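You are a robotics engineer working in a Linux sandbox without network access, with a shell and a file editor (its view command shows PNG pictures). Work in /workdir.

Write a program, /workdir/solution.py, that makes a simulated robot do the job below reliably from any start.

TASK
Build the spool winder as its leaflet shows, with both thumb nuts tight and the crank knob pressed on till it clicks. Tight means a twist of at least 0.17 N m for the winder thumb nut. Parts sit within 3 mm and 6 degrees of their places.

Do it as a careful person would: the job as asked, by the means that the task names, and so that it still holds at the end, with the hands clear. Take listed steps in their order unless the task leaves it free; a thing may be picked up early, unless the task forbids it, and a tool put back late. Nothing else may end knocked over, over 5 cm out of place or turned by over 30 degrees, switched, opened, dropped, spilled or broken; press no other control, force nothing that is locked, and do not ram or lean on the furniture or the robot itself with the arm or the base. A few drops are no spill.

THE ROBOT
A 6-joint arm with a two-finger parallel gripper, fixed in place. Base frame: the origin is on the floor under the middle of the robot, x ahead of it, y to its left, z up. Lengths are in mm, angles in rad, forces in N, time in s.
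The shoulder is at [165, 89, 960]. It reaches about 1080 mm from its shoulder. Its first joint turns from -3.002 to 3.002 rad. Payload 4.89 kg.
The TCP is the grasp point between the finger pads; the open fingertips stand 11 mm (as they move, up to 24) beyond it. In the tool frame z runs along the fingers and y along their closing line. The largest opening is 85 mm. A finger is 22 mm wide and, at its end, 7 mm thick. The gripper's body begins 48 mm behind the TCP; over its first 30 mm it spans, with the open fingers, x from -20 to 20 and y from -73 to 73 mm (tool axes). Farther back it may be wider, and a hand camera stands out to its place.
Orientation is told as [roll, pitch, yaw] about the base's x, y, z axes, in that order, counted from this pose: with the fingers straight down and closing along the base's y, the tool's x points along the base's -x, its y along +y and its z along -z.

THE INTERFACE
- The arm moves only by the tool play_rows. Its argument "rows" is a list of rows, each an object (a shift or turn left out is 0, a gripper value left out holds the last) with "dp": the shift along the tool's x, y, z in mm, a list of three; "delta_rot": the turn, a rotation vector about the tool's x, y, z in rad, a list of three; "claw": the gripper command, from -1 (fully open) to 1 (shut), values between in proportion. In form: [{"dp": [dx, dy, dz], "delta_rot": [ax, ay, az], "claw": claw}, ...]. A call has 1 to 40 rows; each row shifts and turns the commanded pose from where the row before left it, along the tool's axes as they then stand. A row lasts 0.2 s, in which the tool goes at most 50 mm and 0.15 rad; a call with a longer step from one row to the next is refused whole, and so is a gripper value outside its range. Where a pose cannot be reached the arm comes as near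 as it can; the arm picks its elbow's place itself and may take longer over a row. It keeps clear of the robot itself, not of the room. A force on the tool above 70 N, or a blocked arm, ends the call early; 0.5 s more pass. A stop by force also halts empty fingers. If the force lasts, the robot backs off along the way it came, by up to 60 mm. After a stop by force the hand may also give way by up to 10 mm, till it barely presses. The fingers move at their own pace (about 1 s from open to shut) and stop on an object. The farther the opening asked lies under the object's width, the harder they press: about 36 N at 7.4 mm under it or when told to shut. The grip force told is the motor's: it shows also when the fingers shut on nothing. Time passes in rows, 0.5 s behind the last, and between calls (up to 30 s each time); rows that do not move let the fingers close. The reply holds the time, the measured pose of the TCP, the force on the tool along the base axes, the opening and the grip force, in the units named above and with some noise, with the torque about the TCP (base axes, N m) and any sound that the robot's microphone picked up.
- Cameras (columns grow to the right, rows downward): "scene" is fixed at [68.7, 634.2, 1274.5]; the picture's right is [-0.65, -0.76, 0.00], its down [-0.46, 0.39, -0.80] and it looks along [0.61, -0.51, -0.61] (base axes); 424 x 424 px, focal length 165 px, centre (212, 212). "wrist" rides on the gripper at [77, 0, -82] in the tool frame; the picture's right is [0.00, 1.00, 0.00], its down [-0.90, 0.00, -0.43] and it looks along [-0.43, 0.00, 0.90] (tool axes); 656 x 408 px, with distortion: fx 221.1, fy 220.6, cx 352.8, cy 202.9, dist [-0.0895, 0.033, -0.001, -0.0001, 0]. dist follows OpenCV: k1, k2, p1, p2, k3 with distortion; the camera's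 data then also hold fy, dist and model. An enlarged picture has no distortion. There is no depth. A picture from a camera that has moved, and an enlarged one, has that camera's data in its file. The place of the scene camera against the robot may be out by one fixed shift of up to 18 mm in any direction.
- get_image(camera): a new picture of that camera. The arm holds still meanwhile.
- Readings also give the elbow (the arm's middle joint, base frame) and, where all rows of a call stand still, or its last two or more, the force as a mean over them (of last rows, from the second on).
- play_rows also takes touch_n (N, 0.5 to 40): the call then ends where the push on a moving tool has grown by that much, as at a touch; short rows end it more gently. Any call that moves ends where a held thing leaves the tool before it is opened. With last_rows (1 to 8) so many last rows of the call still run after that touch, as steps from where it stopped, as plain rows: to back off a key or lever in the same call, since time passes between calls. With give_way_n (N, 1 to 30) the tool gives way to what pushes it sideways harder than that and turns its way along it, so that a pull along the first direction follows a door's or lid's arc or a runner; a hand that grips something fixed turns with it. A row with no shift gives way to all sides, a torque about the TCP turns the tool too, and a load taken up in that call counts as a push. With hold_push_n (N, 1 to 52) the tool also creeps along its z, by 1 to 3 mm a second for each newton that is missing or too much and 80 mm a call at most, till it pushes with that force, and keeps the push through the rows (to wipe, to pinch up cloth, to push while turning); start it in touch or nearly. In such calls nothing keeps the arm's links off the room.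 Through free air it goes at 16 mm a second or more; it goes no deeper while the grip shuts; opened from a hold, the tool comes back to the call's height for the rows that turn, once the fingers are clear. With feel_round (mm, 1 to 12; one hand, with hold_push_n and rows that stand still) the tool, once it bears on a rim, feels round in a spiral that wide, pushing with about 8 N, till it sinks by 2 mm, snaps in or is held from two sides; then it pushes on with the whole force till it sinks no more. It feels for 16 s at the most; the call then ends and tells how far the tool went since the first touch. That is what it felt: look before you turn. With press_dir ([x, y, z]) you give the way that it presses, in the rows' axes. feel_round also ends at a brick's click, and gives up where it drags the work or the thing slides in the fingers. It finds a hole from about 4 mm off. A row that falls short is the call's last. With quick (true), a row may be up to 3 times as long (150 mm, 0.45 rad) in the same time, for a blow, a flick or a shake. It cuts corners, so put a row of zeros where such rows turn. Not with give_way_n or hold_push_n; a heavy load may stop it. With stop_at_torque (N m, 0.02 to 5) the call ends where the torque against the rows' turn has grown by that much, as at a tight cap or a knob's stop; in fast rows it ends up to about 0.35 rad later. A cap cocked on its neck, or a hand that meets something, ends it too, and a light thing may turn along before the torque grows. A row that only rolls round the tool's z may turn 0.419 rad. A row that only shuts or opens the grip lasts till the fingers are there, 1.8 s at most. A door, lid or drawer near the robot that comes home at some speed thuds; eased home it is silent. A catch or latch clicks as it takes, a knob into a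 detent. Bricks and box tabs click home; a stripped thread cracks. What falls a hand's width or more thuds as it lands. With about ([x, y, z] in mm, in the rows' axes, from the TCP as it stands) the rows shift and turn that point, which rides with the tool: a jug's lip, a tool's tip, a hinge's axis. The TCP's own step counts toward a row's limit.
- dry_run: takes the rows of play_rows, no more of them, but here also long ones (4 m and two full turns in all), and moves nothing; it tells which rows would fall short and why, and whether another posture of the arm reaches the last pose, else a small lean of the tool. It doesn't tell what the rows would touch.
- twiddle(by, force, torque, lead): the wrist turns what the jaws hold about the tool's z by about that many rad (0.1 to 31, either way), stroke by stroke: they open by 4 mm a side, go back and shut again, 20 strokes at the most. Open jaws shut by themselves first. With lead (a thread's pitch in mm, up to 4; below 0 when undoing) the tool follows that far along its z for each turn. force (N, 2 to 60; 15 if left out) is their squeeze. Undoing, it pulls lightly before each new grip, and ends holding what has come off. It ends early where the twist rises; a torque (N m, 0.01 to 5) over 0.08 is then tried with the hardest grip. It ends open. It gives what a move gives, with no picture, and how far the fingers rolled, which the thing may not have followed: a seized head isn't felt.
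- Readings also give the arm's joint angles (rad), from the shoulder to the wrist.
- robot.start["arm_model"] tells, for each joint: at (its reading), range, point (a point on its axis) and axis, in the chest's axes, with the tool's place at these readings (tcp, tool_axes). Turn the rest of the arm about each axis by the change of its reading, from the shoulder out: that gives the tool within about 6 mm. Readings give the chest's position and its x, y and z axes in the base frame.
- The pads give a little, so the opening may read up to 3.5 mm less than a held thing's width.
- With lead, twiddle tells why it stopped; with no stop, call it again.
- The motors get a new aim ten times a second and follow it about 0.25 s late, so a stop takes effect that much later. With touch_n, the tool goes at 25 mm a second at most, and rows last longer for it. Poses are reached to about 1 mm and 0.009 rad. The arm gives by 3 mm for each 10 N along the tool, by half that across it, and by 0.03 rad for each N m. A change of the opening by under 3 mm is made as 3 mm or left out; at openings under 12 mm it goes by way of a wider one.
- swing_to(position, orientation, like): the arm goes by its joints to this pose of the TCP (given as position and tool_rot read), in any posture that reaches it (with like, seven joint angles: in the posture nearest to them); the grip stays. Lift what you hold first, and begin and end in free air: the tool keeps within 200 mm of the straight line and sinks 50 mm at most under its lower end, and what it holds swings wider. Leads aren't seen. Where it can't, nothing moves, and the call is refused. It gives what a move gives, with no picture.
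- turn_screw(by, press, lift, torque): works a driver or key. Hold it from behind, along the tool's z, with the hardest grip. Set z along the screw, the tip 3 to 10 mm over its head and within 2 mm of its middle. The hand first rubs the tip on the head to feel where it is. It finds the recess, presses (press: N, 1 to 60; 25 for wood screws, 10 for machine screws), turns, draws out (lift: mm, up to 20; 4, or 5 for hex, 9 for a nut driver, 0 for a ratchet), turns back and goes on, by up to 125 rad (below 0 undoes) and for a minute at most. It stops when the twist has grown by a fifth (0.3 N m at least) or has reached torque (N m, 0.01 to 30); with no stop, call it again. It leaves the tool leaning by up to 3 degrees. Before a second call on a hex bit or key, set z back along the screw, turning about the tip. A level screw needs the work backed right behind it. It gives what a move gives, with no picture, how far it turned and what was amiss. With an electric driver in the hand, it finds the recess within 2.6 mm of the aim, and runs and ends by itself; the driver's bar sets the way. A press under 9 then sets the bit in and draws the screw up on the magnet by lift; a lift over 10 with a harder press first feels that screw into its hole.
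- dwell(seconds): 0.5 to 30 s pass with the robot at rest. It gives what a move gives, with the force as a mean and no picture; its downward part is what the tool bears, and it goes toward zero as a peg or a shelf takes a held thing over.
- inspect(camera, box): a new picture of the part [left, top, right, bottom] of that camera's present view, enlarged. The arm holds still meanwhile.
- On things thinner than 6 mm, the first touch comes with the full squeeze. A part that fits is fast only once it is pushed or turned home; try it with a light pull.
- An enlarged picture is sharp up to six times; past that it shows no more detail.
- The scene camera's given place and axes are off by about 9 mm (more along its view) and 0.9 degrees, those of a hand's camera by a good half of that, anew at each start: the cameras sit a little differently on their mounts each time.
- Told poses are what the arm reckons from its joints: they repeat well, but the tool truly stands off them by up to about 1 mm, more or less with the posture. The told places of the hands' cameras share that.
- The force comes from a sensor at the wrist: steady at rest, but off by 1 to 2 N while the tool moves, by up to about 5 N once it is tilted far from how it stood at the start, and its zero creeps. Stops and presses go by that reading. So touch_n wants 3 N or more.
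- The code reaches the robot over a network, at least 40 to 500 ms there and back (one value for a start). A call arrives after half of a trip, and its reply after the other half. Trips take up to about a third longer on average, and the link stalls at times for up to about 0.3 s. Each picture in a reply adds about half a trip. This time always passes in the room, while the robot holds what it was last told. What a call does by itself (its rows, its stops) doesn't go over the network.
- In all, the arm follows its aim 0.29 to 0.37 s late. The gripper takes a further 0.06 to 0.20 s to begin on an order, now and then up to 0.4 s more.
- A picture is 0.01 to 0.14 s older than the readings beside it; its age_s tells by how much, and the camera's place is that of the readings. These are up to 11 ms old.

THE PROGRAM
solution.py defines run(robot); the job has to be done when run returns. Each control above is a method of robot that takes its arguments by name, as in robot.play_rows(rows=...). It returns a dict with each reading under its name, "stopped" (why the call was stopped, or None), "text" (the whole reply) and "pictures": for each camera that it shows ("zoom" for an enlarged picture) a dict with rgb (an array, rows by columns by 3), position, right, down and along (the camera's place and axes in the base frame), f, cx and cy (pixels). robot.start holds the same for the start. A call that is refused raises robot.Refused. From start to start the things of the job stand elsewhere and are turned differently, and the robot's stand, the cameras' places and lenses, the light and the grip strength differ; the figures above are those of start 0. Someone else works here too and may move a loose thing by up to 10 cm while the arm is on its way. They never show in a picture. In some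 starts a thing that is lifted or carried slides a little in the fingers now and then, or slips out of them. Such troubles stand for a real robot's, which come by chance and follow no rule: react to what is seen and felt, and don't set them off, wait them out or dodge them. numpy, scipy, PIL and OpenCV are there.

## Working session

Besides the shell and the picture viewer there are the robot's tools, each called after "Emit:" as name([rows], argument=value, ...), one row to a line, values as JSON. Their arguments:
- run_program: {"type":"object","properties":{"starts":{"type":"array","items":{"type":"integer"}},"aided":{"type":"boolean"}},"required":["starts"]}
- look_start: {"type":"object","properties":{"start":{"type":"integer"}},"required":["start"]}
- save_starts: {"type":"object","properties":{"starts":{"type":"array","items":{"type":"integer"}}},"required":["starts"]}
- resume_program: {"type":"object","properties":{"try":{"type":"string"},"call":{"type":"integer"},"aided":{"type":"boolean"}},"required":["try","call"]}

Start 0 reads:
clock: 0.0
position: [530.1, -346.0, 1091.0]
tool_rot: [0.0, 0.0, 0.0]
force: [0.0, 0.0, 0.0]
ft_torque: [0.0, 0.0, 0.0]
opening: 85.3
finger_force: 0.1
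joint angles: [-0.866, 0.187, 0.0, 1.499, 1.684, 1.571, -0.866]
elbow: [116.2, -55.0, 1377.9]
chest position: [0.3, 0.1, 960.0]
chest axes: [[1.0, 0.0, 0.0], [0.0, 1.0, 0.0], [0.0, 0.0, 1.0]]
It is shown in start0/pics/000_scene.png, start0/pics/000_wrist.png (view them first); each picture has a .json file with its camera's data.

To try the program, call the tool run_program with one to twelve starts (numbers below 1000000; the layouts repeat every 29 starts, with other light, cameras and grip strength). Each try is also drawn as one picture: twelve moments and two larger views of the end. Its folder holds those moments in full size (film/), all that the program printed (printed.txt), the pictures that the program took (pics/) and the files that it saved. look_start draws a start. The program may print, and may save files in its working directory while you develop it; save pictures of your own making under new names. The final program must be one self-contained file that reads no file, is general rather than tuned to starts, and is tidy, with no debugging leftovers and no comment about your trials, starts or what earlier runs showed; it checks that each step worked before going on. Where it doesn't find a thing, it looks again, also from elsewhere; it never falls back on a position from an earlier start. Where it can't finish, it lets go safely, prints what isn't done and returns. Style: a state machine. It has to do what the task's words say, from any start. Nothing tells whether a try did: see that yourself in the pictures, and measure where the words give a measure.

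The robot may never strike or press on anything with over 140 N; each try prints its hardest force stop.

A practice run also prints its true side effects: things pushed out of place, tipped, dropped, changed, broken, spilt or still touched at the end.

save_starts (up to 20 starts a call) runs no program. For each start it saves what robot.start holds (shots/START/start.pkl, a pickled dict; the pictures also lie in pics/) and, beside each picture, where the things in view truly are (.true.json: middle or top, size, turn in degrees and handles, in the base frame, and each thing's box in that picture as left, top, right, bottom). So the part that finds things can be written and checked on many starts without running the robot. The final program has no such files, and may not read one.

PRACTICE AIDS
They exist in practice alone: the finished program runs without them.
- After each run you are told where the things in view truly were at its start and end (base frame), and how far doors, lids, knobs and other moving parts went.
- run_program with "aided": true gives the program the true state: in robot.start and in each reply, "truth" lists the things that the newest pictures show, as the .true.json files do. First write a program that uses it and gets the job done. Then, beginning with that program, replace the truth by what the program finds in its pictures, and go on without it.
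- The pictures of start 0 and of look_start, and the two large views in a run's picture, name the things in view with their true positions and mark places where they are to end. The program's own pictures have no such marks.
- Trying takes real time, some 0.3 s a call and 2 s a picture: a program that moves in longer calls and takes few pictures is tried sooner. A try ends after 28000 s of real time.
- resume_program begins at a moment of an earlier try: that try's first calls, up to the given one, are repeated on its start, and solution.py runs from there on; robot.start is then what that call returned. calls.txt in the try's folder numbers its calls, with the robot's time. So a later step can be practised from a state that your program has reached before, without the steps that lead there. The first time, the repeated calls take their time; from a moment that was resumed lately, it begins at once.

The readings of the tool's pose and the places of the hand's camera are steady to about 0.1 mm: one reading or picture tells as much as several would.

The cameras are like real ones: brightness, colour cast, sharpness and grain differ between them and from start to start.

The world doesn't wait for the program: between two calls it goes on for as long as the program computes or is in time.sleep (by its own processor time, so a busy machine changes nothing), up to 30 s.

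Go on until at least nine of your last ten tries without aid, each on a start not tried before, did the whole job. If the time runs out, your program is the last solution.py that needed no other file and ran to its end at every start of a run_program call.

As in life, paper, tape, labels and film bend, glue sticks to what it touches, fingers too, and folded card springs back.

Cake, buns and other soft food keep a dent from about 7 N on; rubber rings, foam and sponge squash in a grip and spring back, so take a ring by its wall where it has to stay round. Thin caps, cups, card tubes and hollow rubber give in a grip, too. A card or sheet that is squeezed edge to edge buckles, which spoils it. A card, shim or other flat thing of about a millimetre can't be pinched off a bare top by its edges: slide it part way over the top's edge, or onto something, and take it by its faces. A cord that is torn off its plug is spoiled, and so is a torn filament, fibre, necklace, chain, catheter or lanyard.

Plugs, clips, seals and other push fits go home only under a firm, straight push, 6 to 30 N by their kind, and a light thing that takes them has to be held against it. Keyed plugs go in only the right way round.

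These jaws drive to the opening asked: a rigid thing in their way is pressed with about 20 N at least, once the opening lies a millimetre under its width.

```bash
cd /workdir; ls -laR . | head -50; cat start0/pics/*.json; nproc; free -g; python3 -c "import numpy, scipy, cv2, PIL; print(numpy.__version__, scipy.__version__, cv2.__version__, PIL.__version__)"
```

```text
.:
total 16
drwxr-xr-x  4 agent agent 4096 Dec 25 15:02 .
drwxr-xr-x 22 root  root  4096 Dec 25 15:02 ..
drwxr-xr-x  2 agent agent 4096 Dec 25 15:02 pics
drwxr-xr-x  3 agent agent 4096 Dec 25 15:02 start0

./pics:
total 8
drwxr-xr-x 2 agent agent 4096 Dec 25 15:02 .
drwxr-xr-x 4 agent agent 4096 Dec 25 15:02 ..

./start0:
total 12
drwxr-xr-x 3 agent agent 4096 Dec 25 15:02 .
drwxr-xr-x 4 agent agent 4096 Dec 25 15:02 ..
drwxr-xr-x 2 agent agent 4096 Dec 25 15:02 pics

./start0/pics:
total 684
drwxr-xr-x 2 agent agent   4096 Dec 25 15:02 .
drwxr-xr-x 3 agent agent   4096 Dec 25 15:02 ..
-rw-r--r-- 1 agent agent    195 Jan  1  1970 000_scene.json
-rw-r--r-- 1 agent agent 281101 Jan  1  1970 000_scene.png
-rw-r--r-- 1 agent agent    268 Jan  1  1970 000_wrist.json
-rw-r--r-- 1 agent agent 397737 Jan  1  1970 000_wrist.png
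{"position": [68.7, 634.2, 1274.5], "right": [-0.6464, -0.763, 0.0], "down": [-0.4622, 0.3915, -0.7957], "along": [0.6071, -0.5143, -0.6057], "f": 165.2, "cx": 212.0, "cy": 212.0, "age_s": 0.108}{"position": [452.7, -344.9, 1173.0], "right": [-0.0006, 1.0, 0.0005], "down": [0.9028, 0.0004, 0.43], "along": [0.43, 0.0007, -0.9028], "f": 221.1, "cx": 352.8, "cy": 202.9, "fy": 220.6, "dist": [-0.0895, 0.033, -0.001, -0.0001, 0], "model": "radial", "age_s": 0.096}2
               total        used        free      shared  buff/cache   available
Mem:               3           0           3           0           0           3
Swap:              0           0           0
2.3.5 1.16.1 4.12.0 12.3.0
```

View /workdir/start0/pics/000_scene.png

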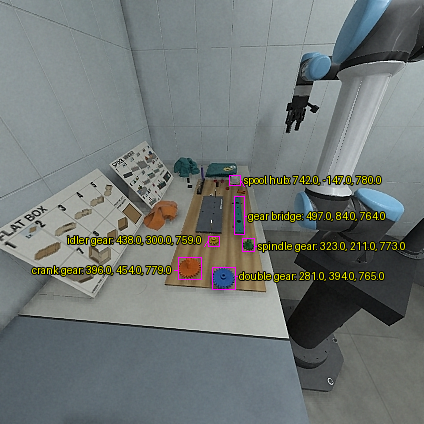

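View /workdir/start0/pics/000_wrist.png

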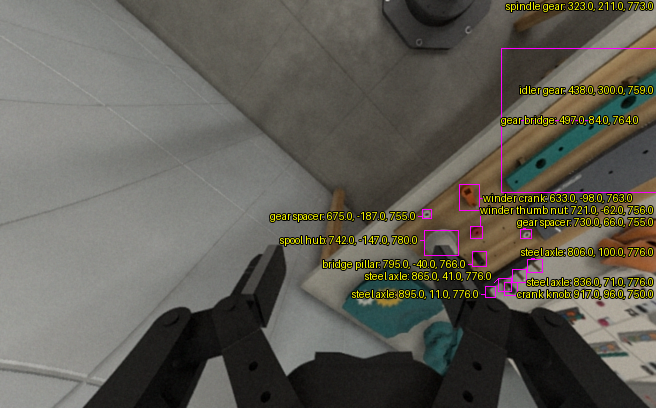

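Emit:
save_starts(starts=[0,1,2,3,4,5,6,7,8,9,10,11,12,13,14,15,16,17,18,19])

```text
shots/0: start.pkl, pics/000_scene.true.json, pics/000_wrist.true.json
shots/1: start.pkl, pics/000_scene.true.json, pics/000_wrist.true.json
shots/2: start.pkl, pics/000_scene.true.json, pics/000_wrist.true.json
shots/3: start.pkl, pics/000_scene.true.json, pics/000_wrist.true.json
shots/4: start.pkl, pics/000_scene.true.json, pics/000_wrist.true.json
shots/5: start.pkl, pics/000_scene.true.json, pics/000_wrist.true.json
shots/6: start.pkl, pics/000_scene.true.json, pics/000_wrist.true.json
shots/7: start.pkl, pics/000_scene.true.json, pics/000_wrist.true.json
shots/8: start.pkl, pics/000_scene.true.json, pics/000_wrist.true.json
shots/9: start.pkl, pics/000_scene.true.json, pics/000_wrist.true.json
shots/10: start.pkl, pics/000_scene.true.json, pics/000_wrist.true.json
shots/11: start.pkl, pics/000_scene.true.json, pics/000_wrist.true.json
shots/12: start.pkl, pics/000_scene.true.json, pics/000_wrist.true.json
shots/13: start.pkl, pics/000_scene.true.json, pics/000_wrist.true.json
shots/14: start.pkl, pics/000_scene.true.json, pics/000_wrist.true.json
shots/15: start.pkl, pics/000_scene.true.json, pics/000_wrist.true.json
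shots/16: start.pkl, pics/000_scene.true.json, pics/000_wrist.true.json
shots/17: start.pkl, pics/000_scene.true.json, pics/000_wrist.true.json
shots/18: start.pkl, pics/000_scene.true.json, pics/000_wrist.true.json
shots/19: start.pkl, pics/000_scene.true.json, pics/000_wrist.true.json
```

Emit:
look_start(start=1)

```text
clock: 0.0
position: [510.7, -131.0, 1055.3]
tool_rot: [0.0, 0.0, 0.0]
force: [0.0, 0.0, 0.0]
ft_torque: [0.0, 0.0, 0.0]
opening: 85.3
finger_force: 0.1
joint angles: [-0.572, -0.077, 0.0, 1.871, 1.794, 1.571, -0.572]
elbow: [35.9, 24.1, 1383.9]
chest position: [-0.1, -0.1, 959.9]
chest axes: [[1.0, 0.0, 0.0], [0.0, 1.0, 0.0], [0.0, 0.0, 1.0]]
pictures: runs/002_start1/pics/000_scene.png, runs/002_start1/pics/000_wrist.png
```

```bash
cd /workdir; ls -R shots/0 runs; cat shots/0/pics/000_scene.true.json; echo; echo; cat shots/0/pics/000_wrist.true.json; python3 -c "
import pickle
d=pickle.load(open('shots/0/start.pkl','rb'))
for k,v in d.items():
    if k=='pictures':
        for c,p in v.items(): print(c,{a:(b if a!='rgb' else b.shape) for a,b in p.items()})
    else: print(k,':',v)
"
```

```text
runs:
002_start1

runs/002_start1:
pics

runs/002_start1/pics:
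000_scene.json
000_scene.png
000_wrist.json
000_wrist.png

shots/0:
pics
start.pkl

shots/0/pics:
000_scene.json
000_scene.png
000_scene.true.json
000_wrist.json
000_wrist.png
000_wrist.true.json
{"time_s": 0.0, "things": [{"name": "steel axle", "centre": [806.0, 100.0, 776.0], "size": [8.0, 8.0, 54.0], "yaw": -45.0, "tilt": 0, "foot_top_z": [749.0, 802.0]}, {"name": "steel axle", "centre": [836.0, 71.0, 776.0], "size": [8.0, 8.0, 54.0], "yaw": -45.0, "tilt": 0, "foot_top_z": [749.0, 802.0]}, {"name": "steel axle", "centre": [865.0, 41.0, 776.0], "size": [8.0, 8.0, 54.0], "yaw": -45.0, "tilt": 0, "foot_top_z": [749.0, 802.0]}, {"name": "steel axle", "centre": [895.0, 11.0, 776.0], "size": [8.0, 8.0, 54.0], "yaw": -45.0, "tilt": 0, "foot_top_z": [749.0, 802.0]}, {"name": "gear spacer", "centre": [730.0, 66.0, 755.0], "size": [18.0, 18.0, 12.0], "yaw": 128.0, "tilt": 0, "foot_top_z": [749.0, 761.0]}, {"name": "gear spacer", "centre": [675.0, -187.0, 755.0], "size": [18.0, 18.0, 12.0], "yaw": -155.0, "tilt": 0, "foot_top_z": [749.0, 761.0]}, {"name": "bridge pillar", "centre": [795.0, -40.0, 766.0], "size": [18.0, 18.0, 34.0], "yaw": 31.0, "tilt": 0, "foot_top_z": [749.0, 783.0]}, {"name": "crank gear", "centre": [396.0, 454.0, 779.0], "size": [83.0, 83.0, 60.0], "yaw": -45.0, "tilt": 0, "foot_top_z": [749.0, 809.0], "box": [178, 257, 201, 279]}, {"name": "double gear", "centre": [281.0, 394.0, 765.0], "size": [77.0, 77.0, 33.0], "yaw": 85.0, "tilt": 0, "foot_top_z": [749.0, 782.0], "box": [212, 267, 235, 289]}, {"name": "idler gear", "centre": [438.0, 300.0, 759.0], "size": [46.0, 47.0, 21.0], "yaw": 57.0, "tilt": 0, "foot_top_z": [749.0, 770.0], "box": [208, 236, 219, 246]}, {"name": "spindle gear", "centre": [323.0, 211.0, 773.0], "size": [47.0, 46.0, 48.0], "yaw": -117.0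, "tilt": 0, "foot_top_z": [749.0, 797.0], "box": [242, 238, 254, 251]}, {"name": "gear bridge", "centre": [497.0, 84.0, 764.0], "size": [300.0, 38.0, 10.0], "yaw": -45.0, "tilt": 0, "foot_top_z": [759.0, 769.0], "box": [234, 196, 244, 234]}, {"name": "winder crank", "centre": [633.0, -98.0, 763.0], "size": [58.0, 26.0, 28.0], "yaw": 34.0, "tilt": 0, "foot_top_z": [749.0, 777.0]}, {"name": "spool hub", "centre": [742.0, -147.0, 780.0], "size": [72.0, 72.0, 62.0], "yaw": -45.0, "tilt": 0, "foot_top_z": [749.0, 811.0], "box": [229, 175, 240, 185]}, {"name": "winder thumb nut", "centre": [721.0, -62.0, 756.0], "size": [24.0, 24.0, 14.0], "yaw": -154.0, "tilt": 0, "foot_top_z": [749.0, 763.0]}, {"name": "crank knob", "centre": [917.0, 96.0, 750.0], "size": [21.0, 21.0, 30.0], "yaw": -129.0, "tilt": 88, "foot_top_z": [739.0, 761.0]}]}

{"time_s": 0.0, "things": [{"name": "steel axle", "centre": [806.0, 100.0, 776.0], "size": [8.0, 8.0, 54.0], "yaw": -45.0, "tilt": 0, "foot_top_z": [749.0, 802.0], "box": [527, 259, 542, 272]}, {"name": "steel axle", "centre": [836.0, 71.0, 776.0], "size": [8.0, 8.0, 54.0], "yaw": -45.0, "tilt": 0, "foot_top_z": [749.0, 802.0], "box": [512, 269, 526, 282]}, {"name": "steel axle", "centre": [865.0, 41.0, 776.0], "size": [8.0, 8.0, 54.0], "yaw": -45.0, "tilt": 0, "foot_top_z": [749.0, 802.0], "box": [498, 278, 511, 291]}, {"name": "steel axle", "centre": [895.0, 11.0, 776.0], "size": [8.0, 8.0, 54.0], "yaw": -45.0, "tilt": 0, "foot_top_z": [749.0, 802.0], "box": [485, 286, 495, 297]}, {"name": "gear spacer", "centre": [730.0, 66.0, 755.0], "size": [18.0, 18.0, 12.0], "yaw": 128.0, "tilt": 0, "foot_top_z": [749.0, 761.0], "box": [520, 229, 531, 238]}, {"name": "gear spacer", "centre": [675.0, -187.0, 755.0], "size": [18.0, 18.0, 12.0], "yaw": -155.0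, "tilt": 0, "foot_top_z": [749.0, 761.0], "box": [422, 209, 431, 218]}, {"name": "bridge pillar", "centre": [795.0, -40.0, 766.0], "size": [18.0, 18.0, 34.0], "yaw": 31.0, "tilt": 0, "foot_top_z": [749.0, 783.0], "box": [472, 251, 486, 266]}, {"name": "crank gear", "centre": [396.0, 454.0, 779.0], "size": [83.0, 83.0, 60.0], "yaw": -45.0, "tilt": 0, "foot_top_z": [749.0, 809.0]}, {"name": "double gear", "centre": [281.0, 394.0, 765.0], "size": [77.0, 77.0, 33.0], "yaw": 85.0, "tilt": 0, "foot_top_z": [749.0, 782.0]}, {"name": "idler gear", "centre": [438.0, 300.0, 759.0], "size": [46.0, 47.0, 21.0], "yaw": 57.0, "tilt": 0, "foot_top_z": [749.0, 770.0], "box": [707, 67, 787, 109]}, {"name": "spindle gear", "centre": [323.0, 211.0, 773.0], "size": [47.0, 46.0, 48.0], "yaw": -117.0, "tilt": 0, "foot_top_z": [749.0, 797.0], "box": [716, -71, 882, 22]}, {"name": "gear bridge", "centre": [497.0, 84.0, 764.0], "size": [300.0, 38.0, 10.0], "yaw": -45.0, "tilt": 0, "foot_top_z": [759.0, 769.0], "box": [501, 48, 702, 192]}, {"name": "winder crank", "centre": [633.0, -98.0, 763.0], "size": [58.0, 26.0, 28.0], "yaw": 34.0, "tilt": 0, "foot_top_z": [749.0, 777.0], "box": [459, 184, 479, 210]}, {"name": "spool hub", "centre": [742.0, -147.0, 780.0], "size": [72.0, 72.0, 62.0], "yaw": -45.0, "tilt": 0, "foot_top_z": [749.0, 811.0], "box": [424, 230, 458, 255]}, {"name": "winder thumb nut", "centre": [721.0, -62.0, 756.0], "size": [24.0, 24.0, 14.0], "yaw": -154.0, "tilt": 0, "foot_top_z": [749.0, 763.0], "box": [470, 226, 482, 238]}, {"name": "crank knob", "centre": [917.0, 96.0, 750.0], "size": [21.0, 21.0, 30.0], "yaw": -129.0, "tilt": 88, "foot_top_z": [739.0, 761.0], "box": [504, 282, 517, 295]}]}stopped : None
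text : clock: 0.0
position: [530.1, -346.0, 1091.0]
tool_rot: [0.0, 0.0, 0.0]
force: [0.0, 0.0, 0.0]
ft_torque: [0.0, 0.0, 0.0]
opening: 85.3
finger_force: 0.1
joint angles: [-0.866, 0.187, 0.0, 1.499, 1.684, 1.571, -0.866]
elbow: [116.2, -55.0, 1377.9]
chest position: [0.3, 0.1, 960.0]
chest axes: [[1.0, 0.0, 0.0], [0.0, 1.0, 0.0], [0.0, 0.0, 1.0]]
clock : 0.0
position : [530.1, -346.0, 1091.0]
tool_rot : [0.0, 0.0, 0.0]
force : [0.0, 0.0, 0.0]
ft_torque : [0.0, 0.0, 0.0]
opening : 85.3
finger_force : 0.1
joint angles : [-0.866, 0.187, 0.0, 1.499, 1.684, 1.571, -0.866]
elbow : [116.2, -55.0, 1377.9]
chest position : [0.3, 0.1, 960.0]
chest axes : [[1.0, 0.0, 0.0], [0.0, 1.0, 0.0], [0.0, 0.0, 1.0]]
scene {'position': array([  68.7,  634.2, 1274.5]), 'right': array([-0.6464, -0.763 ,  0.    ]), 'down': array([-0.4622,  0.3915, -0.7957]), 'along': array([ 0.6071, -0.5143, -0.6057]), 'f': 165.2, 'cx': 212.0, 'cy': 212.0, 'age_s': 0.108, 'rgb': (424, 424, 3)}
wrist {'position': array([ 452.7, -344.9, 1173. ]), 'right': array([-6.e-04,  1.e+00,  5.e-04]), 'down': array([9.028e-01, 4.000e-04, 4.300e-01]), 'along': array([ 4.300e-01,  7.000e-04, -9.028e-01]), 'f': 221.1, 'cx': 352.8, 'cy': 202.9, 'fy': 220.6, 'dist': array([-0.0895,  0.033 , -0.001 , -0.0001,  0.    ]), 'model': 'radial', 'age_s': 0.096, 'rgb': (408, 656, 3)}
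arm_model : {'at': [-0.86603, 0.18623, 0.0, 1.49854, 1.68442, 1.5708, -0.86621], 'range': [[-2.96706, 2.96706], [-1.65806, 1.95477], [0.0, 0.0], [0.03491, 2.86234], [-1.15192, 4.76475], [-2.96706, 2.96706], [-3.05433, 3.05433]], 'point': [[60.0, 0.0, 0.0], [165.1, 89.4, 0.0], [165.1, 89.4, 0.0], [116.3, -55.4, 417.7], [368.6, -352.1, 373.1], [465.4, -269.8, 373.1], [530.1, -345.9, 273.1]], 'axis': [[0.0, 0.0, 1.0], [0.7618, 0.6479, 0.0], [0.0, 0.0, 0.0], [0.7618, 0.6479, 0.0], [-0.7618, -0.6479, 0.0], [-0.6479, 0.7618, 0.0003], [-0.0001, 0.0003, -1.0]], 'slides': [False, False, False, False, False, False, False], 'tcp': [530.1, -345.9, 131.1], 'tool_axes': [[-1.0, -0.0001, 0.0001], [-0.0001, 1.0, 0.0003], [-0.0001, 0.0003, -1.0]]}
```

View /workdir/runs/002_start1/pics/000_scene.png

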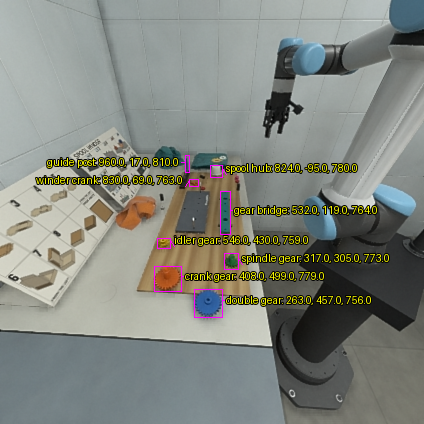

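View /workdir/runs/002_start1/pics/000_wrist.png

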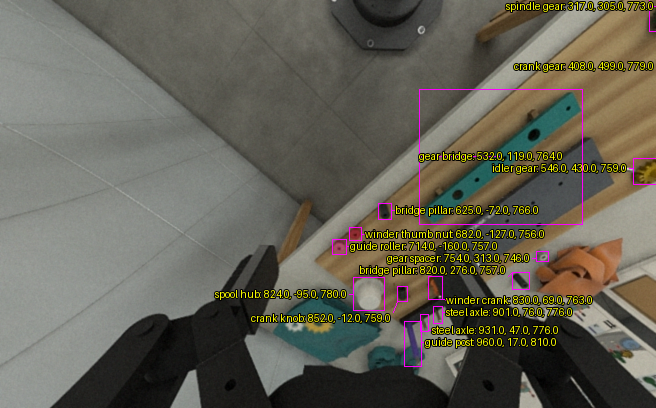

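```bash
cd /workdir; python3 -c "
import json,pickle
for s in range(20):
    d=pickle.load(open(f'shots/{s}/start.pkl','rb'))
    print('=== start',s,d['position'],d['tool_rot'],d['pictures']['scene']['position'],d['pictures']['scene']['f'],d['pictures']['wrist']['f'], d['arm_model']['point'][1])
    t=json.load(open(f'shots/{s}/pics/000_scene.true.json'))
    if s<8:
      for x in t['things']:
        print('  ',x['name'],x['centre'],x['size'],x['yaw'],x['tilt'],x['foot_top_z'],{k:v for k,v in x.items() if k not in('name','centre','size','yaw','tilt','foot_top_z','box')})
"
```

```text
=== start 0 [530.1, -346.0, 1091.0] [0.0, 0.0, 0.0] [  68.7  634.2 1274.5] 165.2 221.1 [165.1, 89.4, 0.0]
   steel axle [806.0, 100.0, 776.0] [8.0, 8.0, 54.0] -45.0 0 [749.0, 802.0] {}
   steel axle [836.0, 71.0, 776.0] [8.0, 8.0, 54.0] -45.0 0 [749.0, 802.0] {}
   steel axle [865.0, 41.0, 776.0] [8.0, 8.0, 54.0] -45.0 0 [749.0, 802.0] {}
   steel axle [895.0, 11.0, 776.0] [8.0, 8.0, 54.0] -45.0 0 [749.0, 802.0] {}
   gear spacer [730.0, 66.0, 755.0] [18.0, 18.0, 12.0] 128.0 0 [749.0, 761.0] {}
   gear spacer [675.0, -187.0, 755.0] [18.0, 18.0, 12.0] -155.0 0 [749.0, 761.0] {}
   bridge pillar [795.0, -40.0, 766.0] [18.0, 18.0, 34.0] 31.0 0 [749.0, 783.0] {}
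   crank gear [396.0, 454.0, 779.0] [83.0, 83.0, 60.0] -45.0 0 [749.0, 809.0] {}
   double gear [281.0, 394.0, 765.0] [77.0, 77.0, 33.0] 85.0 0 [749.0, 782.0] {}
   idler gear [438.0, 300.0, 759.0] [46.0, 47.0, 21.0] 57.0 0 [749.0, 770.0] {}
   spindle gear [323.0, 211.0, 773.0] [47.0, 46.0, 48.0] -117.0 0 [749.0, 797.0] {}
   gear bridge [497.0, 84.0, 764.0] [300.0, 38.0, 10.0] -45.0 0 [759.0, 769.0] {}
   winder crank [633.0, -98.0, 763.0] [58.0, 26.0, 28.0] 34.0 0 [749.0, 777.0] {}
   spool hub [742.0, -147.0, 780.0] [72.0, 72.0, 62.0] -45.0 0 [749.0, 811.0] {}
   winder thumb nut [721.0, -62.0, 756.0] [24.0, 24.0, 14.0] -154.0 0 [749.0, 763.0] {}
   crank knob [917.0, 96.0, 750.0] [21.0, 21.0, 30.0] -129.0 88 [739.0, 761.0] {}
=== start 1 [510.7, -131.0, 1055.3] [0.0, 0.0, 0.0] [  68.2  633.8 1274.8] 194.5 221.1 [134.7, 116.0, 0.0]
   steel axle [901.0, 76.0, 776.0] [8.0, 8.0, 54.0] -45.0 0 [749.0, 802.0] {}
   steel axle [931.0, 47.0, 776.0] [8.0, 8.0, 54.0] -45.0 0 [749.0, 802.0] {}
   gear spacer [754.0, 313.0, 746.0] [18.0, 18.0, 12.0] -117.0 0 [740.0, 752.0] {}
   bridge pillar [820.0, 276.0, 757.0] [18.0, 18.0, 34.0] -166.0 0 [740.0, 774.0] {}
   bridge pillar [625.0, -72.0, 766.0] [18.0, 18.0, 34.0] 62.0 0 [749.0, 783.0] {}
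   crank gear [408.0, 499.0, 779.0] [83.0, 83.0, 60.0] -55.0 0 [749.0, 809.0] {}
   double gear [263.0, 457.0, 756.0] [77.0, 77.0, 33.0] -52.0 0 [740.0, 773.0] {}
   idler gear [546.0, 430.0, 759.0] [46.0, 47.0, 21.0] -24.0 0 [749.0, 770.0] {}
   spindle gear [317.0, 305.0, 773.0] [47.0, 46.0, 48.0] 132.0 0 [749.0, 797.0] {}
   gear bridge [532.0, 119.0, 764.0] [300.0, 38.0, 10.0] -45.0 0 [759.0, 769.0] {}
   winder crank [830.0, 69.0, 763.0] [58.0, 26.0, 28.0] 18.0 0 [749.0, 777.0] {}
   spool hub [824.0, -95.0, 780.0] [72.0, 72.0, 62.0] 6.0 0 [749.0, 811.0] {}
   guide post [960.0, 17.0, 810.0] [16.0, 16.0, 116.0] -45.0 0 [752.0, 868.0] {}
   guide roller [714.0, -160.0, 757.0] [26.0, 26.0, 16.0] 60.0 0 [749.0, 765.0] {}
   winder thumb nut [682.0, -127.0, 756.0] [24.0, 24.0, 14.0] -168.0 0 [749.0, 763.0] {}
   crank knob [852.0, -12.0, 759.0] [21.0, 21.0, 30.0] -169.0 88 [748.0, 770.0] {}
=== start 2 [571.6, 167.0, 1037.5] [0.0, 0.0, 0.0] [ 232.9 -484.4 1430.4] 187.9 221.1 [51.1, 137.7, 0.0]
   steel axle [841.0, 65.0, 776.0] [8.0, 8.0, 54.0] -45.0 0 [749.0, 802.0] {}
   steel axle [871.0, 35.0, 776.0] [8.0, 8.0, 54.0] -45.0 0 [749.0, 802.0] {}
   steel axle [901.0, 6.0, 776.0] [8.0, 8.0, 54.0] -45.0 0 [749.0, 802.0] {}
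   steel axle [931.0, -24.0, 776.0] [8.0, 8.0, 54.0] -45.0 0 [749.0, 802.0] {}
   bridge pillar [1002.0, 108.0, 757.0] [18.0, 18.0, 34.0] 93.0 0 [740.0, 774.0] {}
   bridge pillar [911.0, 142.0, 757.0] [18.0, 18.0, 34.0] 133.0 0 [740.0, 774.0] {}
   crank gear [406.0, 468.0, 779.0] [83.0, 83.0, 60.0] 71.0 0 [749.0, 809.0] {}
   double gear [308.0, 380.0, 765.0] [77.0, 77.0, 33.0] 114.0 0 [749.0, 782.0] {}
   idler gear [551.0, 339.0, 759.0] [46.0, 47.0, 21.0] -137.0 0 [749.0, 770.0] {}
   spindle gear [322.0, 221.0, 773.0] [47.0, 46.0, 48.0] -160.0 0 [749.0, 797.0] {}
   gear bridge [532.0, 49.0, 764.0] [300.0, 38.0, 10.0] -45.0 0 [759.0, 769.0] {}
   winder crank [656.0, -132.0, 763.0] [58.0, 26.0, 28.0] -45.0 0 [749.0, 777.0] {}
   spool hub [757.0, -124.0, 780.0] [72.0, 72.0, 62.0] -141.0 0 [749.0, 811.0] {}
   guide post [960.0, -54.0, 810.0] [16.0, 16.0, 116.0] -45.0 0 [752.0, 868.0] {}
   guide roller [699.0, -185.0, 757.0] [26.0, 26.0, 16.0] 137.0 0 [749.0, 765.0] {}
   winder thumb nut [760.0, 175.0, 756.0] [24.0, 24.0, 14.0] 91.0 0 [749.0, 763.0] {}
=== start 3 [541.9, -156.4, 1044.2] [0.0, 0.0, 0.0] [  72.6  639.6 1275.6] 164.1 221.1 [135.8, 115.3, 0.0]
   steel axle [806.0, 171.0, 776.0] [8.0, 8.0, 54.0] -45.0 0 [749.0, 802.0] {}
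   steel axle [836.0, 141.0, 776.0] [8.0, 8.0, 54.0] -45.0 0 [749.0, 802.0] {}
   gear spacer [640.0, 371.0, 755.0] [18.0, 18.0, 12.0] -108.0 0 [749.0, 761.0] {}
   gear spacer [879.0, 20.0, 755.0] [18.0, 18.0, 12.0] 174.0 0 [749.0, 761.0] {}
   bridge pillar [699.0, -151.0, 766.0] [18.0, 18.0, 34.0] -129.0 0 [749.0, 783.0] {}
   crank gear [380.0, 566.0, 779.0] [83.0, 83.0, 60.0] 53.0 0 [749.0, 809.0] {}
   double gear [256.0, 498.0, 761.0] [77.0, 77.0, 33.0] 110.0 19 [729.0, 793.0] {}
   idler gear [494.0, 459.0, 759.0] [46.0, 47.0, 21.0] 0.0 0 [749.0, 770.0] {}
   spindle gear [308.0, 359.0, 773.0] [47.0, 46.0, 48.0] 36.0 0 [749.0, 797.0] {}
   gear bridge [497.0, 155.0, 764.0] [300.0, 38.0, 10.0] -45.0 0 [759.0, 769.0] {}
   winder crank [702.0, 317.0, 763.0] [58.0, 26.0, 28.0] -168.0 0 [749.0, 777.0] {}
   spool hub [706.0, -46.0, 780.0] [72.0, 72.0, 62.0] 32.0 0 [749.0, 811.0] {}
   guide post [925.0, 52.0, 810.0] [16.0, 16.0, 116.0] -45.0 0 [752.0, 868.0] {}
   guide roller [909.0, 218.0, 748.0] [26.0, 26.0, 16.0] -15.0 0 [740.0, 756.0] {}
   winder thumb nut [762.0, 277.0, 749.0] [24.0, 24.0, 14.0] 131.0 20 [738.0, 760.0] {}
   winder thumb nut [420.0, 115.0, 751.0] [24.0, 24.0, 14.0] -152.0 51 [736.0, 766.0] {}
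=== start 4 [281.7, 446.3, 1044.5] [0.0, -0.002, -0.002] [ 224.4  646.7 1423.3] 203.6 221.1 [-42.6, 92.2, 0.0]
   steel axle [675.0, 691.0, 776.0] [8.0, 8.0, 54.0] 0.0 0 [749.0, 802.0] {}
   gear spacer [391.0, 684.0, 755.0] [18.0, 18.0, 12.0] 49.0 0 [749.0, 761.0] {}
   gear spacer [514.0, 389.0, 755.0] [18.0, 18.0, 12.0] -155.0 0 [749.0, 761.0] {}
   bridge pillar [695.0, 743.0, 749.0] [18.0, 18.0, 34.0] -1.0 90 [736.0, 761.0] {}
   bridge pillar [723.0, 556.0, 766.0] [18.0, 18.0, 34.0] 69.0 0 [749.0, 783.0] {}
   crank gear [-6.0, 632.0, 779.0] [83.0, 83.0, 60.0] 18.0 0 [749.0, 809.0] {}
   double gear [44.0, 502.0, 765.0] [77.0, 77.0, 33.0] 0.0 0 [749.0, 782.0] {}
   idler gear [96.0, 685.0, 759.0] [46.0, 47.0, 21.0] -145.0 0 [749.0, 770.0] {}
   spindle gear [-42.0, 466.0, 773.0] [47.0, 46.0, 48.0] 90.0 0 [749.0, 797.0] {}
   gear bridge [342.0, 461.0, 764.0] [300.0, 38.0, 10.0] 0.0 0 [759.0, 769.0] {}
   winder crank [602.0, 478.0, 763.0] [58.0, 26.0, 28.0] -79.0 0 [749.0, 777.0] {}
   spool hub [608.0, 567.0, 780.0] [72.0, 72.0, 62.0] 2.0 0 [749.0, 811.0] {}
   guide post [717.0, 691.0, 810.0] [16.0, 16.0, 116.0] 0.0 0 [752.0, 868.0] {}
   guide roller [720.0, 377.0, 753.0] [26.0, 26.0, 16.0] 145.0 30 [737.0, 769.0] {}
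   winder thumb nut [283.0, 749.0, 747.0] [24.0, 24.0, 14.0] -22.0 0 [740.0, 754.0] {}
   winder thumb nut [682.0, 578.0, 756.0] [24.0, 24.0, 14.0] 5.0 0 [749.0, 763.0] {}
=== start 5 [482.0, 369.4, 994.0] [0.0, 0.0, 0.0] [ 234.6 -636.7 1430.1] 161.6 221.1 [-3.4, 122.6, 0.0]
   steel axle [912.0, 136.0, 776.0] [8.0, 8.0, 54.0] -45.0 0 [749.0, 802.0] {}
   gear spacer [956.0, 182.0, 746.0] [18.0, 18.0, 12.0] 2.0 0 [740.0, 752.0] {}
   gear spacer [740.0, -109.0, 755.0] [18.0, 18.0, 12.0] -179.0 0 [749.0, 761.0] {}
   bridge pillar [1009.0, 113.0, 749.0] [18.0, 18.0, 34.0] -42.0 90 [736.0, 761.0] {}
   crank gear [473.0, 514.0, 779.0] [83.0, 83.0, 60.0] 18.0 0 [749.0, 809.0] {}
   double gear [351.0, 416.0, 765.0] [77.0, 77.0, 33.0] -134.0 0 [749.0, 782.0] {}
   idler gear [462.0, 332.0, 759.0] [46.0, 47.0, 21.0] -103.0 0 [749.0, 770.0] {}
   spindle gear [535.0, 365.0, 773.0] [47.0, 46.0, 48.0] 40.0 0 [749.0, 797.0] {}
   gear bridge [603.0, 119.0, 764.0] [300.0, 38.0, 10.0] -45.0 0 [759.0, 769.0] {}
   winder crank [797.0, -27.0, 763.0] [58.0, 26.0, 28.0] 56.0 0 [749.0, 777.0] {}
   spool hub [849.0, -112.0, 780.0] [72.0, 72.0, 62.0] -45.0 0 [749.0, 811.0] {}
   guide post [1031.0, 17.0, 810.0] [16.0, 16.0, 116.0] -45.0 0 [752.0, 868.0] {}
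   guide roller [619.0, -14.0, 753.0] [26.0, 26.0, 16.0] -90.0 31 [737.0, 770.0] {}
   winder thumb nut [868.0, 242.0, 749.0] [24.0, 24.0, 14.0] 9.0 20 [737.0, 761.0] {}
   winder base [701.0, 216.0, 786.0] [302.0, 118.0, 74.0] -45.0 0 [749.0, 823.0] {}
   winder kit board [672.0, 185.0, 751.0] [800.0, 340.0, 23.0] -45.0 0 [740.0, 763.0] {}
=== start 6 [391.9, -221.1, 1005.7] [0.0, 0.0, 0.0] [  57.2  631.5 1430.2] 166.7 221.1 [170.6, 82.5, 0.0]
   steel axle [907.0, 0.0, 776.0] [8.0, 8.0, 54.0] -45.0 0 [749.0, 802.0] {}
   steel axle [936.0, -30.0, 776.0] [8.0, 8.0, 54.0] -45.0 0 [749.0, 802.0] {}
   steel axle [966.0, -59.0, 776.0] [8.0, 8.0, 54.0] -45.0 0 [749.0, 802.0] {}
   gear spacer [824.0, -289.0, 755.0] [18.0, 18.0, 12.0] 140.0 0 [749.0, 761.0] {}
   crank gear [407.0, 464.0, 774.0] [83.0, 83.0, 60.0] 44.0 7 [739.0, 809.0] {}
   double gear [401.0, 279.0, 765.0] [77.0, 77.0, 33.0] -57.0 0 [749.0, 782.0] {}
   idler gear [429.0, 161.0, 759.0] [46.0, 47.0, 21.0] 157.0 0 [749.0, 770.0] {}
   spindle gear [507.0, 390.0, 773.0] [47.0, 46.0, 48.0] 166.0 0 [749.0, 797.0] {}
   gear bridge [568.0, 13.0, 764.0] [300.0, 38.0, 10.0] -45.0 0 [759.0, 769.0] {}
   winder crank [733.0, -163.0, 763.0] [58.0, 26.0, 28.0] 138.0 0 [749.0, 777.0] {}
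   spool hub [946.0, 140.0, 771.0] [72.0, 72.0, 62.0] -24.0 0 [740.0, 802.0] {}
   guide post [996.0, -89.0, 810.0] [16.0, 16.0, 116.0] -45.0 0 [752.0, 868.0] {}
   guide roller [792.0, -187.0, 757.0] [26.0, 26.0, 16.0] -131.0 0 [749.0, 765.0] {}
   winder thumb nut [854.0, -33.0, 756.0] [24.0, 24.0, 14.0] 73.0 0 [749.0, 763.0] {}
   winder thumb nut [920.0, -185.0, 756.0] [24.0, 24.0, 14.0] -135.0 0 [749.0, 763.0] {}
   crank knob [843.0, -193.0, 759.0] [21.0, 21.0, 30.0] 62.0 88 [748.0, 770.0] {}
=== start 7 [527.4, 189.2, 1011.6] [0.0, 0.0, -0.003] [  62.5  494.7 1426.1] 170.2 221.1 [44.0, 137.1, 0.0]
   steel axle [599.0, 691.0, 776.0] [8.0, 8.0, 54.0] 0.0 0 [749.0, 802.0] {}
   steel axle [641.0, 691.0, 776.0] [8.0, 8.0, 54.0] 0.0 0 [749.0, 802.0] {}
   steel axle [683.0, 691.0, 776.0] [8.0, 8.0, 54.0] 0.0 0 [749.0, 802.0] {}
   steel axle [725.0, 691.0, 776.0] [8.0, 8.0, 54.0] 0.0 0 [749.0, 802.0] {}
   gear spacer [518.0, 503.0, 755.0] [18.0, 18.0, 12.0] -9.0 0 [749.0, 761.0] {}
   gear spacer [654.0, 735.0, 746.0] [18.0, 18.0, 12.0] 123.0 0 [740.0, 752.0] {}
   bridge pillar [506.0, 409.0, 766.0] [18.0, 18.0, 34.0] 35.0 0 [749.0, 783.0] {}
   bridge pillar [695.0, 656.0, 766.0] [18.0, 18.0, 34.0] 49.0 0 [749.0, 783.0] {}
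   crank gear [130.0, 621.0, 779.0] [83.0, 83.0, 60.0] -90.0 0 [749.0, 809.0] {}
   double gear [4.0, 537.0, 765.0] [77.0, 77.0, 33.0] 73.0 0 [749.0, 782.0] {}
   idler gear [155.0, 455.0, 759.0] [46.0, 47.0, 21.0] 126.0 0 [749.0, 770.0] {}
   spindle gear [77.0, 434.0, 773.0] [47.0, 46.0, 48.0] 101.0 0 [749.0, 797.0] {}
   gear bridge [392.0, 461.0, 764.0] [300.0, 38.0, 10.0] 0.0 0 [759.0, 769.0] {}
   winder crank [538.0, 751.0, 754.0] [58.0, 26.0, 28.0] -21.0 0 [740.0, 768.0] {}
   spool hub [649.0, 389.0, 780.0] [72.0, 72.0, 62.0] -176.0 0 [749.0, 811.0] {}
   guide post [767.0, 691.0, 810.0] [16.0, 16.0, 116.0] 0.0 0 [752.0, 868.0] {}
=== start 8 [275.9, 450.8, 1069.1] [0.001, 0.0, 0.0] [ 401.7 -619.5 1450.1] 164.1 221.1 [-43.9, 90.8, 0.0]
=== start 9 [409.3, 409.6, 1096.5] [0.0, 0.0, 0.0] [  69.   489.5 1271.8] 181.2 221.1 [-19.4, 112.8, 0.0]
=== start 10 [43.7, 435.3, 1058.7] [0.0, 0.0, 0.0] [ 398.7 -475.2 1435.5] 216.2 221.1 [-72.8, 37.5, 0.0]
=== start 11 [562.8, -140.8, 1050.1] [0.0, 0.0, 0.0] [  75.1  487.9 1440.6] 158.8 221.1 [130.1, 118.9, 0.0]
=== start 12 [538.7, 191.6, 1006.8] [0.0, 0.0, 0.0] [ 394.6  494.6 1423.9] 142.6 221.1 [43.8, 137.1, 0.0]
=== start 13 [443.8, -108.3, 1059.6] [0.0, -0.004, -0.002] [  68.5  639.1 1431.7] 196.8 221.1 [140.1, 112.4, 0.0]
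=== start 14 [380.5, 469.9, 1026.5] [0.0, 0.0, 0.0] [  60.4 -479.1 1433.6] 177.2 221.1 [-32.5, 102.4, 0.0]
=== start 15 [206.8, 480.5, 1089.9] [0.0, 0.0, 0.0] [ 225.4  632.3 1269.1] 205.8 221.1 [-56.5, 74.0, 0.0]
=== start 16 [532.9, 107.0, 1093.0] [0.0, 0.0, 0.0] [ 237.8 -477.7 1282.1] 175.3 221.1 [68.0, 137.8, 0.0]
=== start 17 [560.2, -3.0, 1029.8] [0.002, -0.002, 0.0] [ 232.1  490.  1427.2] 195.6 221.1 [97.9, 132.7, 0.0]
=== start 18 [477.3, 212.6, 1022.1] [0.0, 0.0, 0.0] [ 228.6 -481.4 1430.6] 215.7 221.1 [35.2, 135.8, 0.0]
=== start 19 [522.2, 204.2, 992.1] [0.0, 0.0, -0.002] [  59.6  642.3 1265.5] 142.1 221.1 [39.6, 136.5, 0.0]
```

```bash
cd /workdir; mkdir -p tmp; python3 -c "
import pickle,numpy as np,cv2
ims=[]
for s in range(20):
    d=pickle.load(open(f'shots/{s}/start.pkl','rb'))
    ims.append(d['pictures']['scene']['rgb'][:,:,::-1])
cv2.imwrite('tmp/scenes.png',np.vstack([np.hstack(ims[i*4:i*4+4]) for i in range(3)]))
cv2.imwrite('tmp/scenes2.png',np.vstack([np.hstack(ims[i*4:i*4+4]) for i in range(3,5)]))
"
```

```text
(no output)
```

View /workdir/tmp/scenes.png

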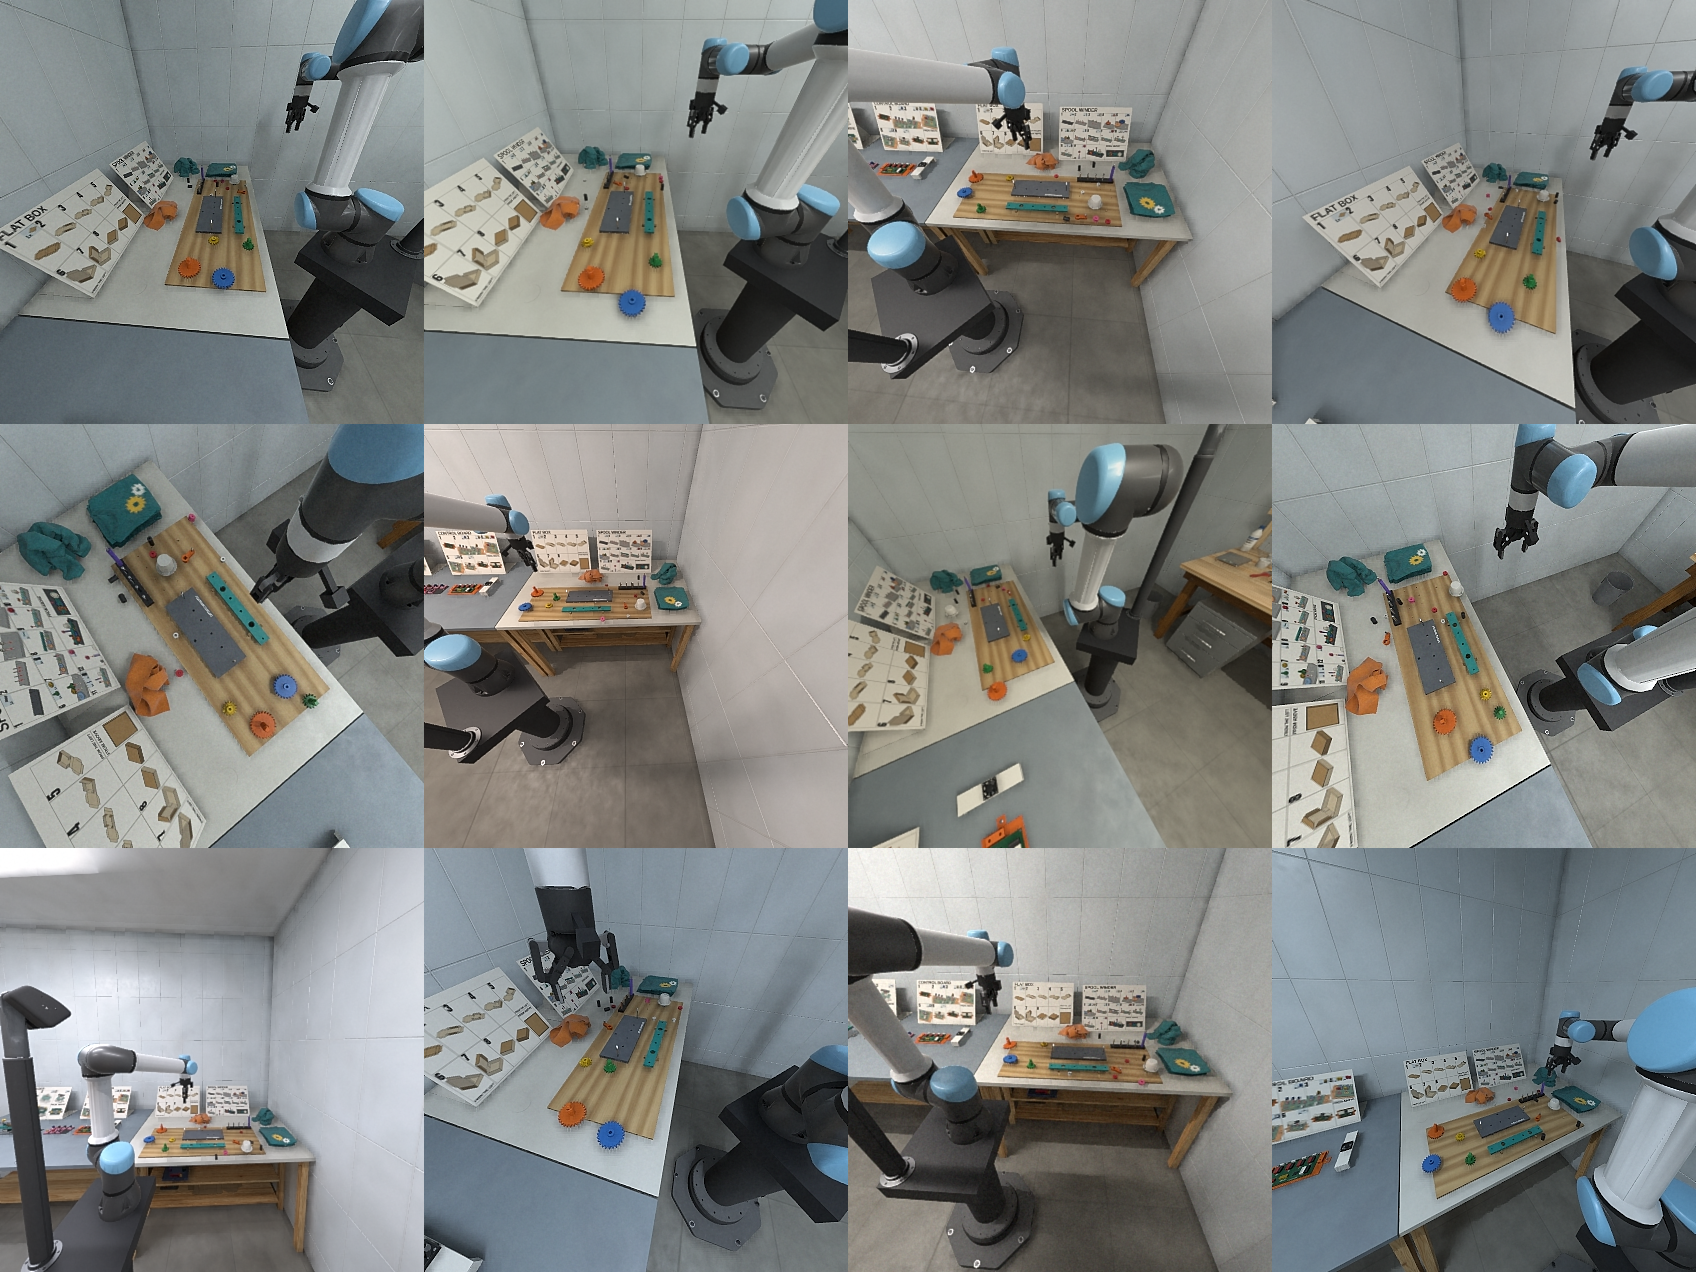

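View /workdir/tmp/scenes2.png

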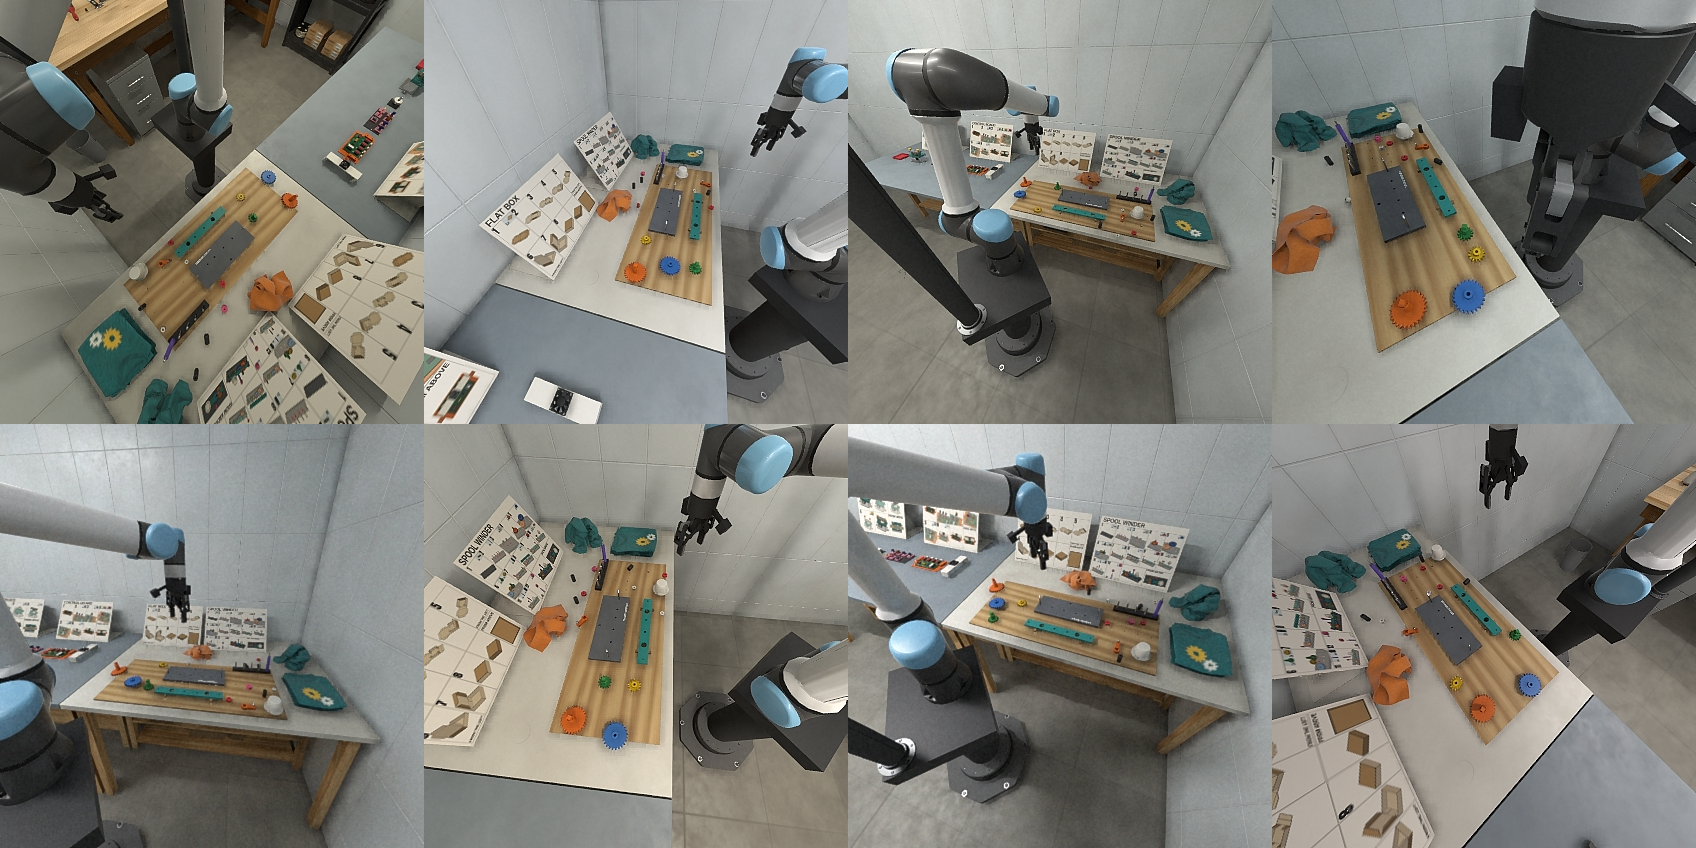

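```bash
cd /workdir; mkdir -p dev; cat > dev/lib0.py <<'EOF'
import numpy as np, cv2, pickle
from scipy.spatial.transform import Rotation as Rot
R0=np.diag([-1.,1.,-1.])
def rpy2R(r): return Rot.from_euler('xyz',r).as_matrix()@R0
def R2rpy(R): return Rot.from_matrix(R@R0.T).as_euler('xyz')
def Rz(a): return Rot.from_euler('z',a).as_matrix()
class A:
    def __init__(s,robot):
        s.r=robot; s.last=robot.start
    @property
    def p(s): return np.array(s.last['position'],float)
    @property
    def R(s): return rpy2R(s.last['tool_rot'])
    def rows_to(s,p0,R0_,p,R,step=45,rstep=0.14):
        rv=Rot.from_matrix(R0_.T@R).as_rotvec()
        n=int(max(1,np.ceil(np.linalg.norm(p-p0)/step),np.ceil(np.linalg.norm(rv)/rstep)))
        rows=[];Rc=R0_
        for i in range(n):
            rows.append({'dp':(Rc.T@(p-p0)/n).tolist(),'delta_rot':(rv/n).tolist()})
            Rc=Rc@Rot.from_rotvec(rv/n).as_matrix()
        return rows
    def go(s,p,R=None,claw=None,step=45,**kw):
        if R is None: R=s.R
        p=np.array(p,float)
        rows=s.rows_to(s.p,s.R,p,R,step)
        if claw is not None:
            for r in rows: r['claw']=claw
        for i in range(0,len(rows),40):
            s.last=s.r.play_rows(rows=rows[i:i+40],**kw)
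        print('go',p.round(1),'->',s.last['position'],s.last['tool_rot'],s.last['stopped'],s.last['clock'],s.last['force'])
        return s.last
def look_R(dirv,yaw):
    # tool orientation such that camera looks along dirv
    pass
EOF
cat dev/lib0.py > solution.py; cat >> solution.py <<'EOF'
def run(robot):
    a=A(robot)
    yaw=np.radians(45)
    u=np.array([np.cos(-yaw),np.sin(-yaw),0]); v=np.array([np.cos(yaw),np.sin(yaw),0])
    c=np.array([566.,150.,0])
    Z=np.array([0,0,1.])
    R=Rz(yaw)@R0
    a.go(c+Z*1100,R)
    print(a.last['text']); print(a.last.keys())
    r=robot.get_image(camera='wrist'); print(r['text']); print(r.keys())
    # tilt forward
    Rt=Rz(yaw)@Rot.from_euler('y',-0.6).as_matrix()@R0
    a.go(c+u*200+v*150+Z*1030,Rt)
    r=robot.get_image(camera='wrist')
    r=robot.inspect(camera='wrist',box=[200,50,500,350]); print(r['text']); print({k:(v if k!='rgb' else v.shape) for k,v in r['pictures']['zoom'].items()})
    r=robot.get_image(camera='scene')
    Rd=Rz(yaw)@Rot.from_euler('y',0.44).as_matrix()@R0
    for uu in (250,0,-250):
        a.go(c+u*uu+Z*950,Rd)
        r=robot.get_image(camera='wrist')
EOF
```

```text
(no output)
```

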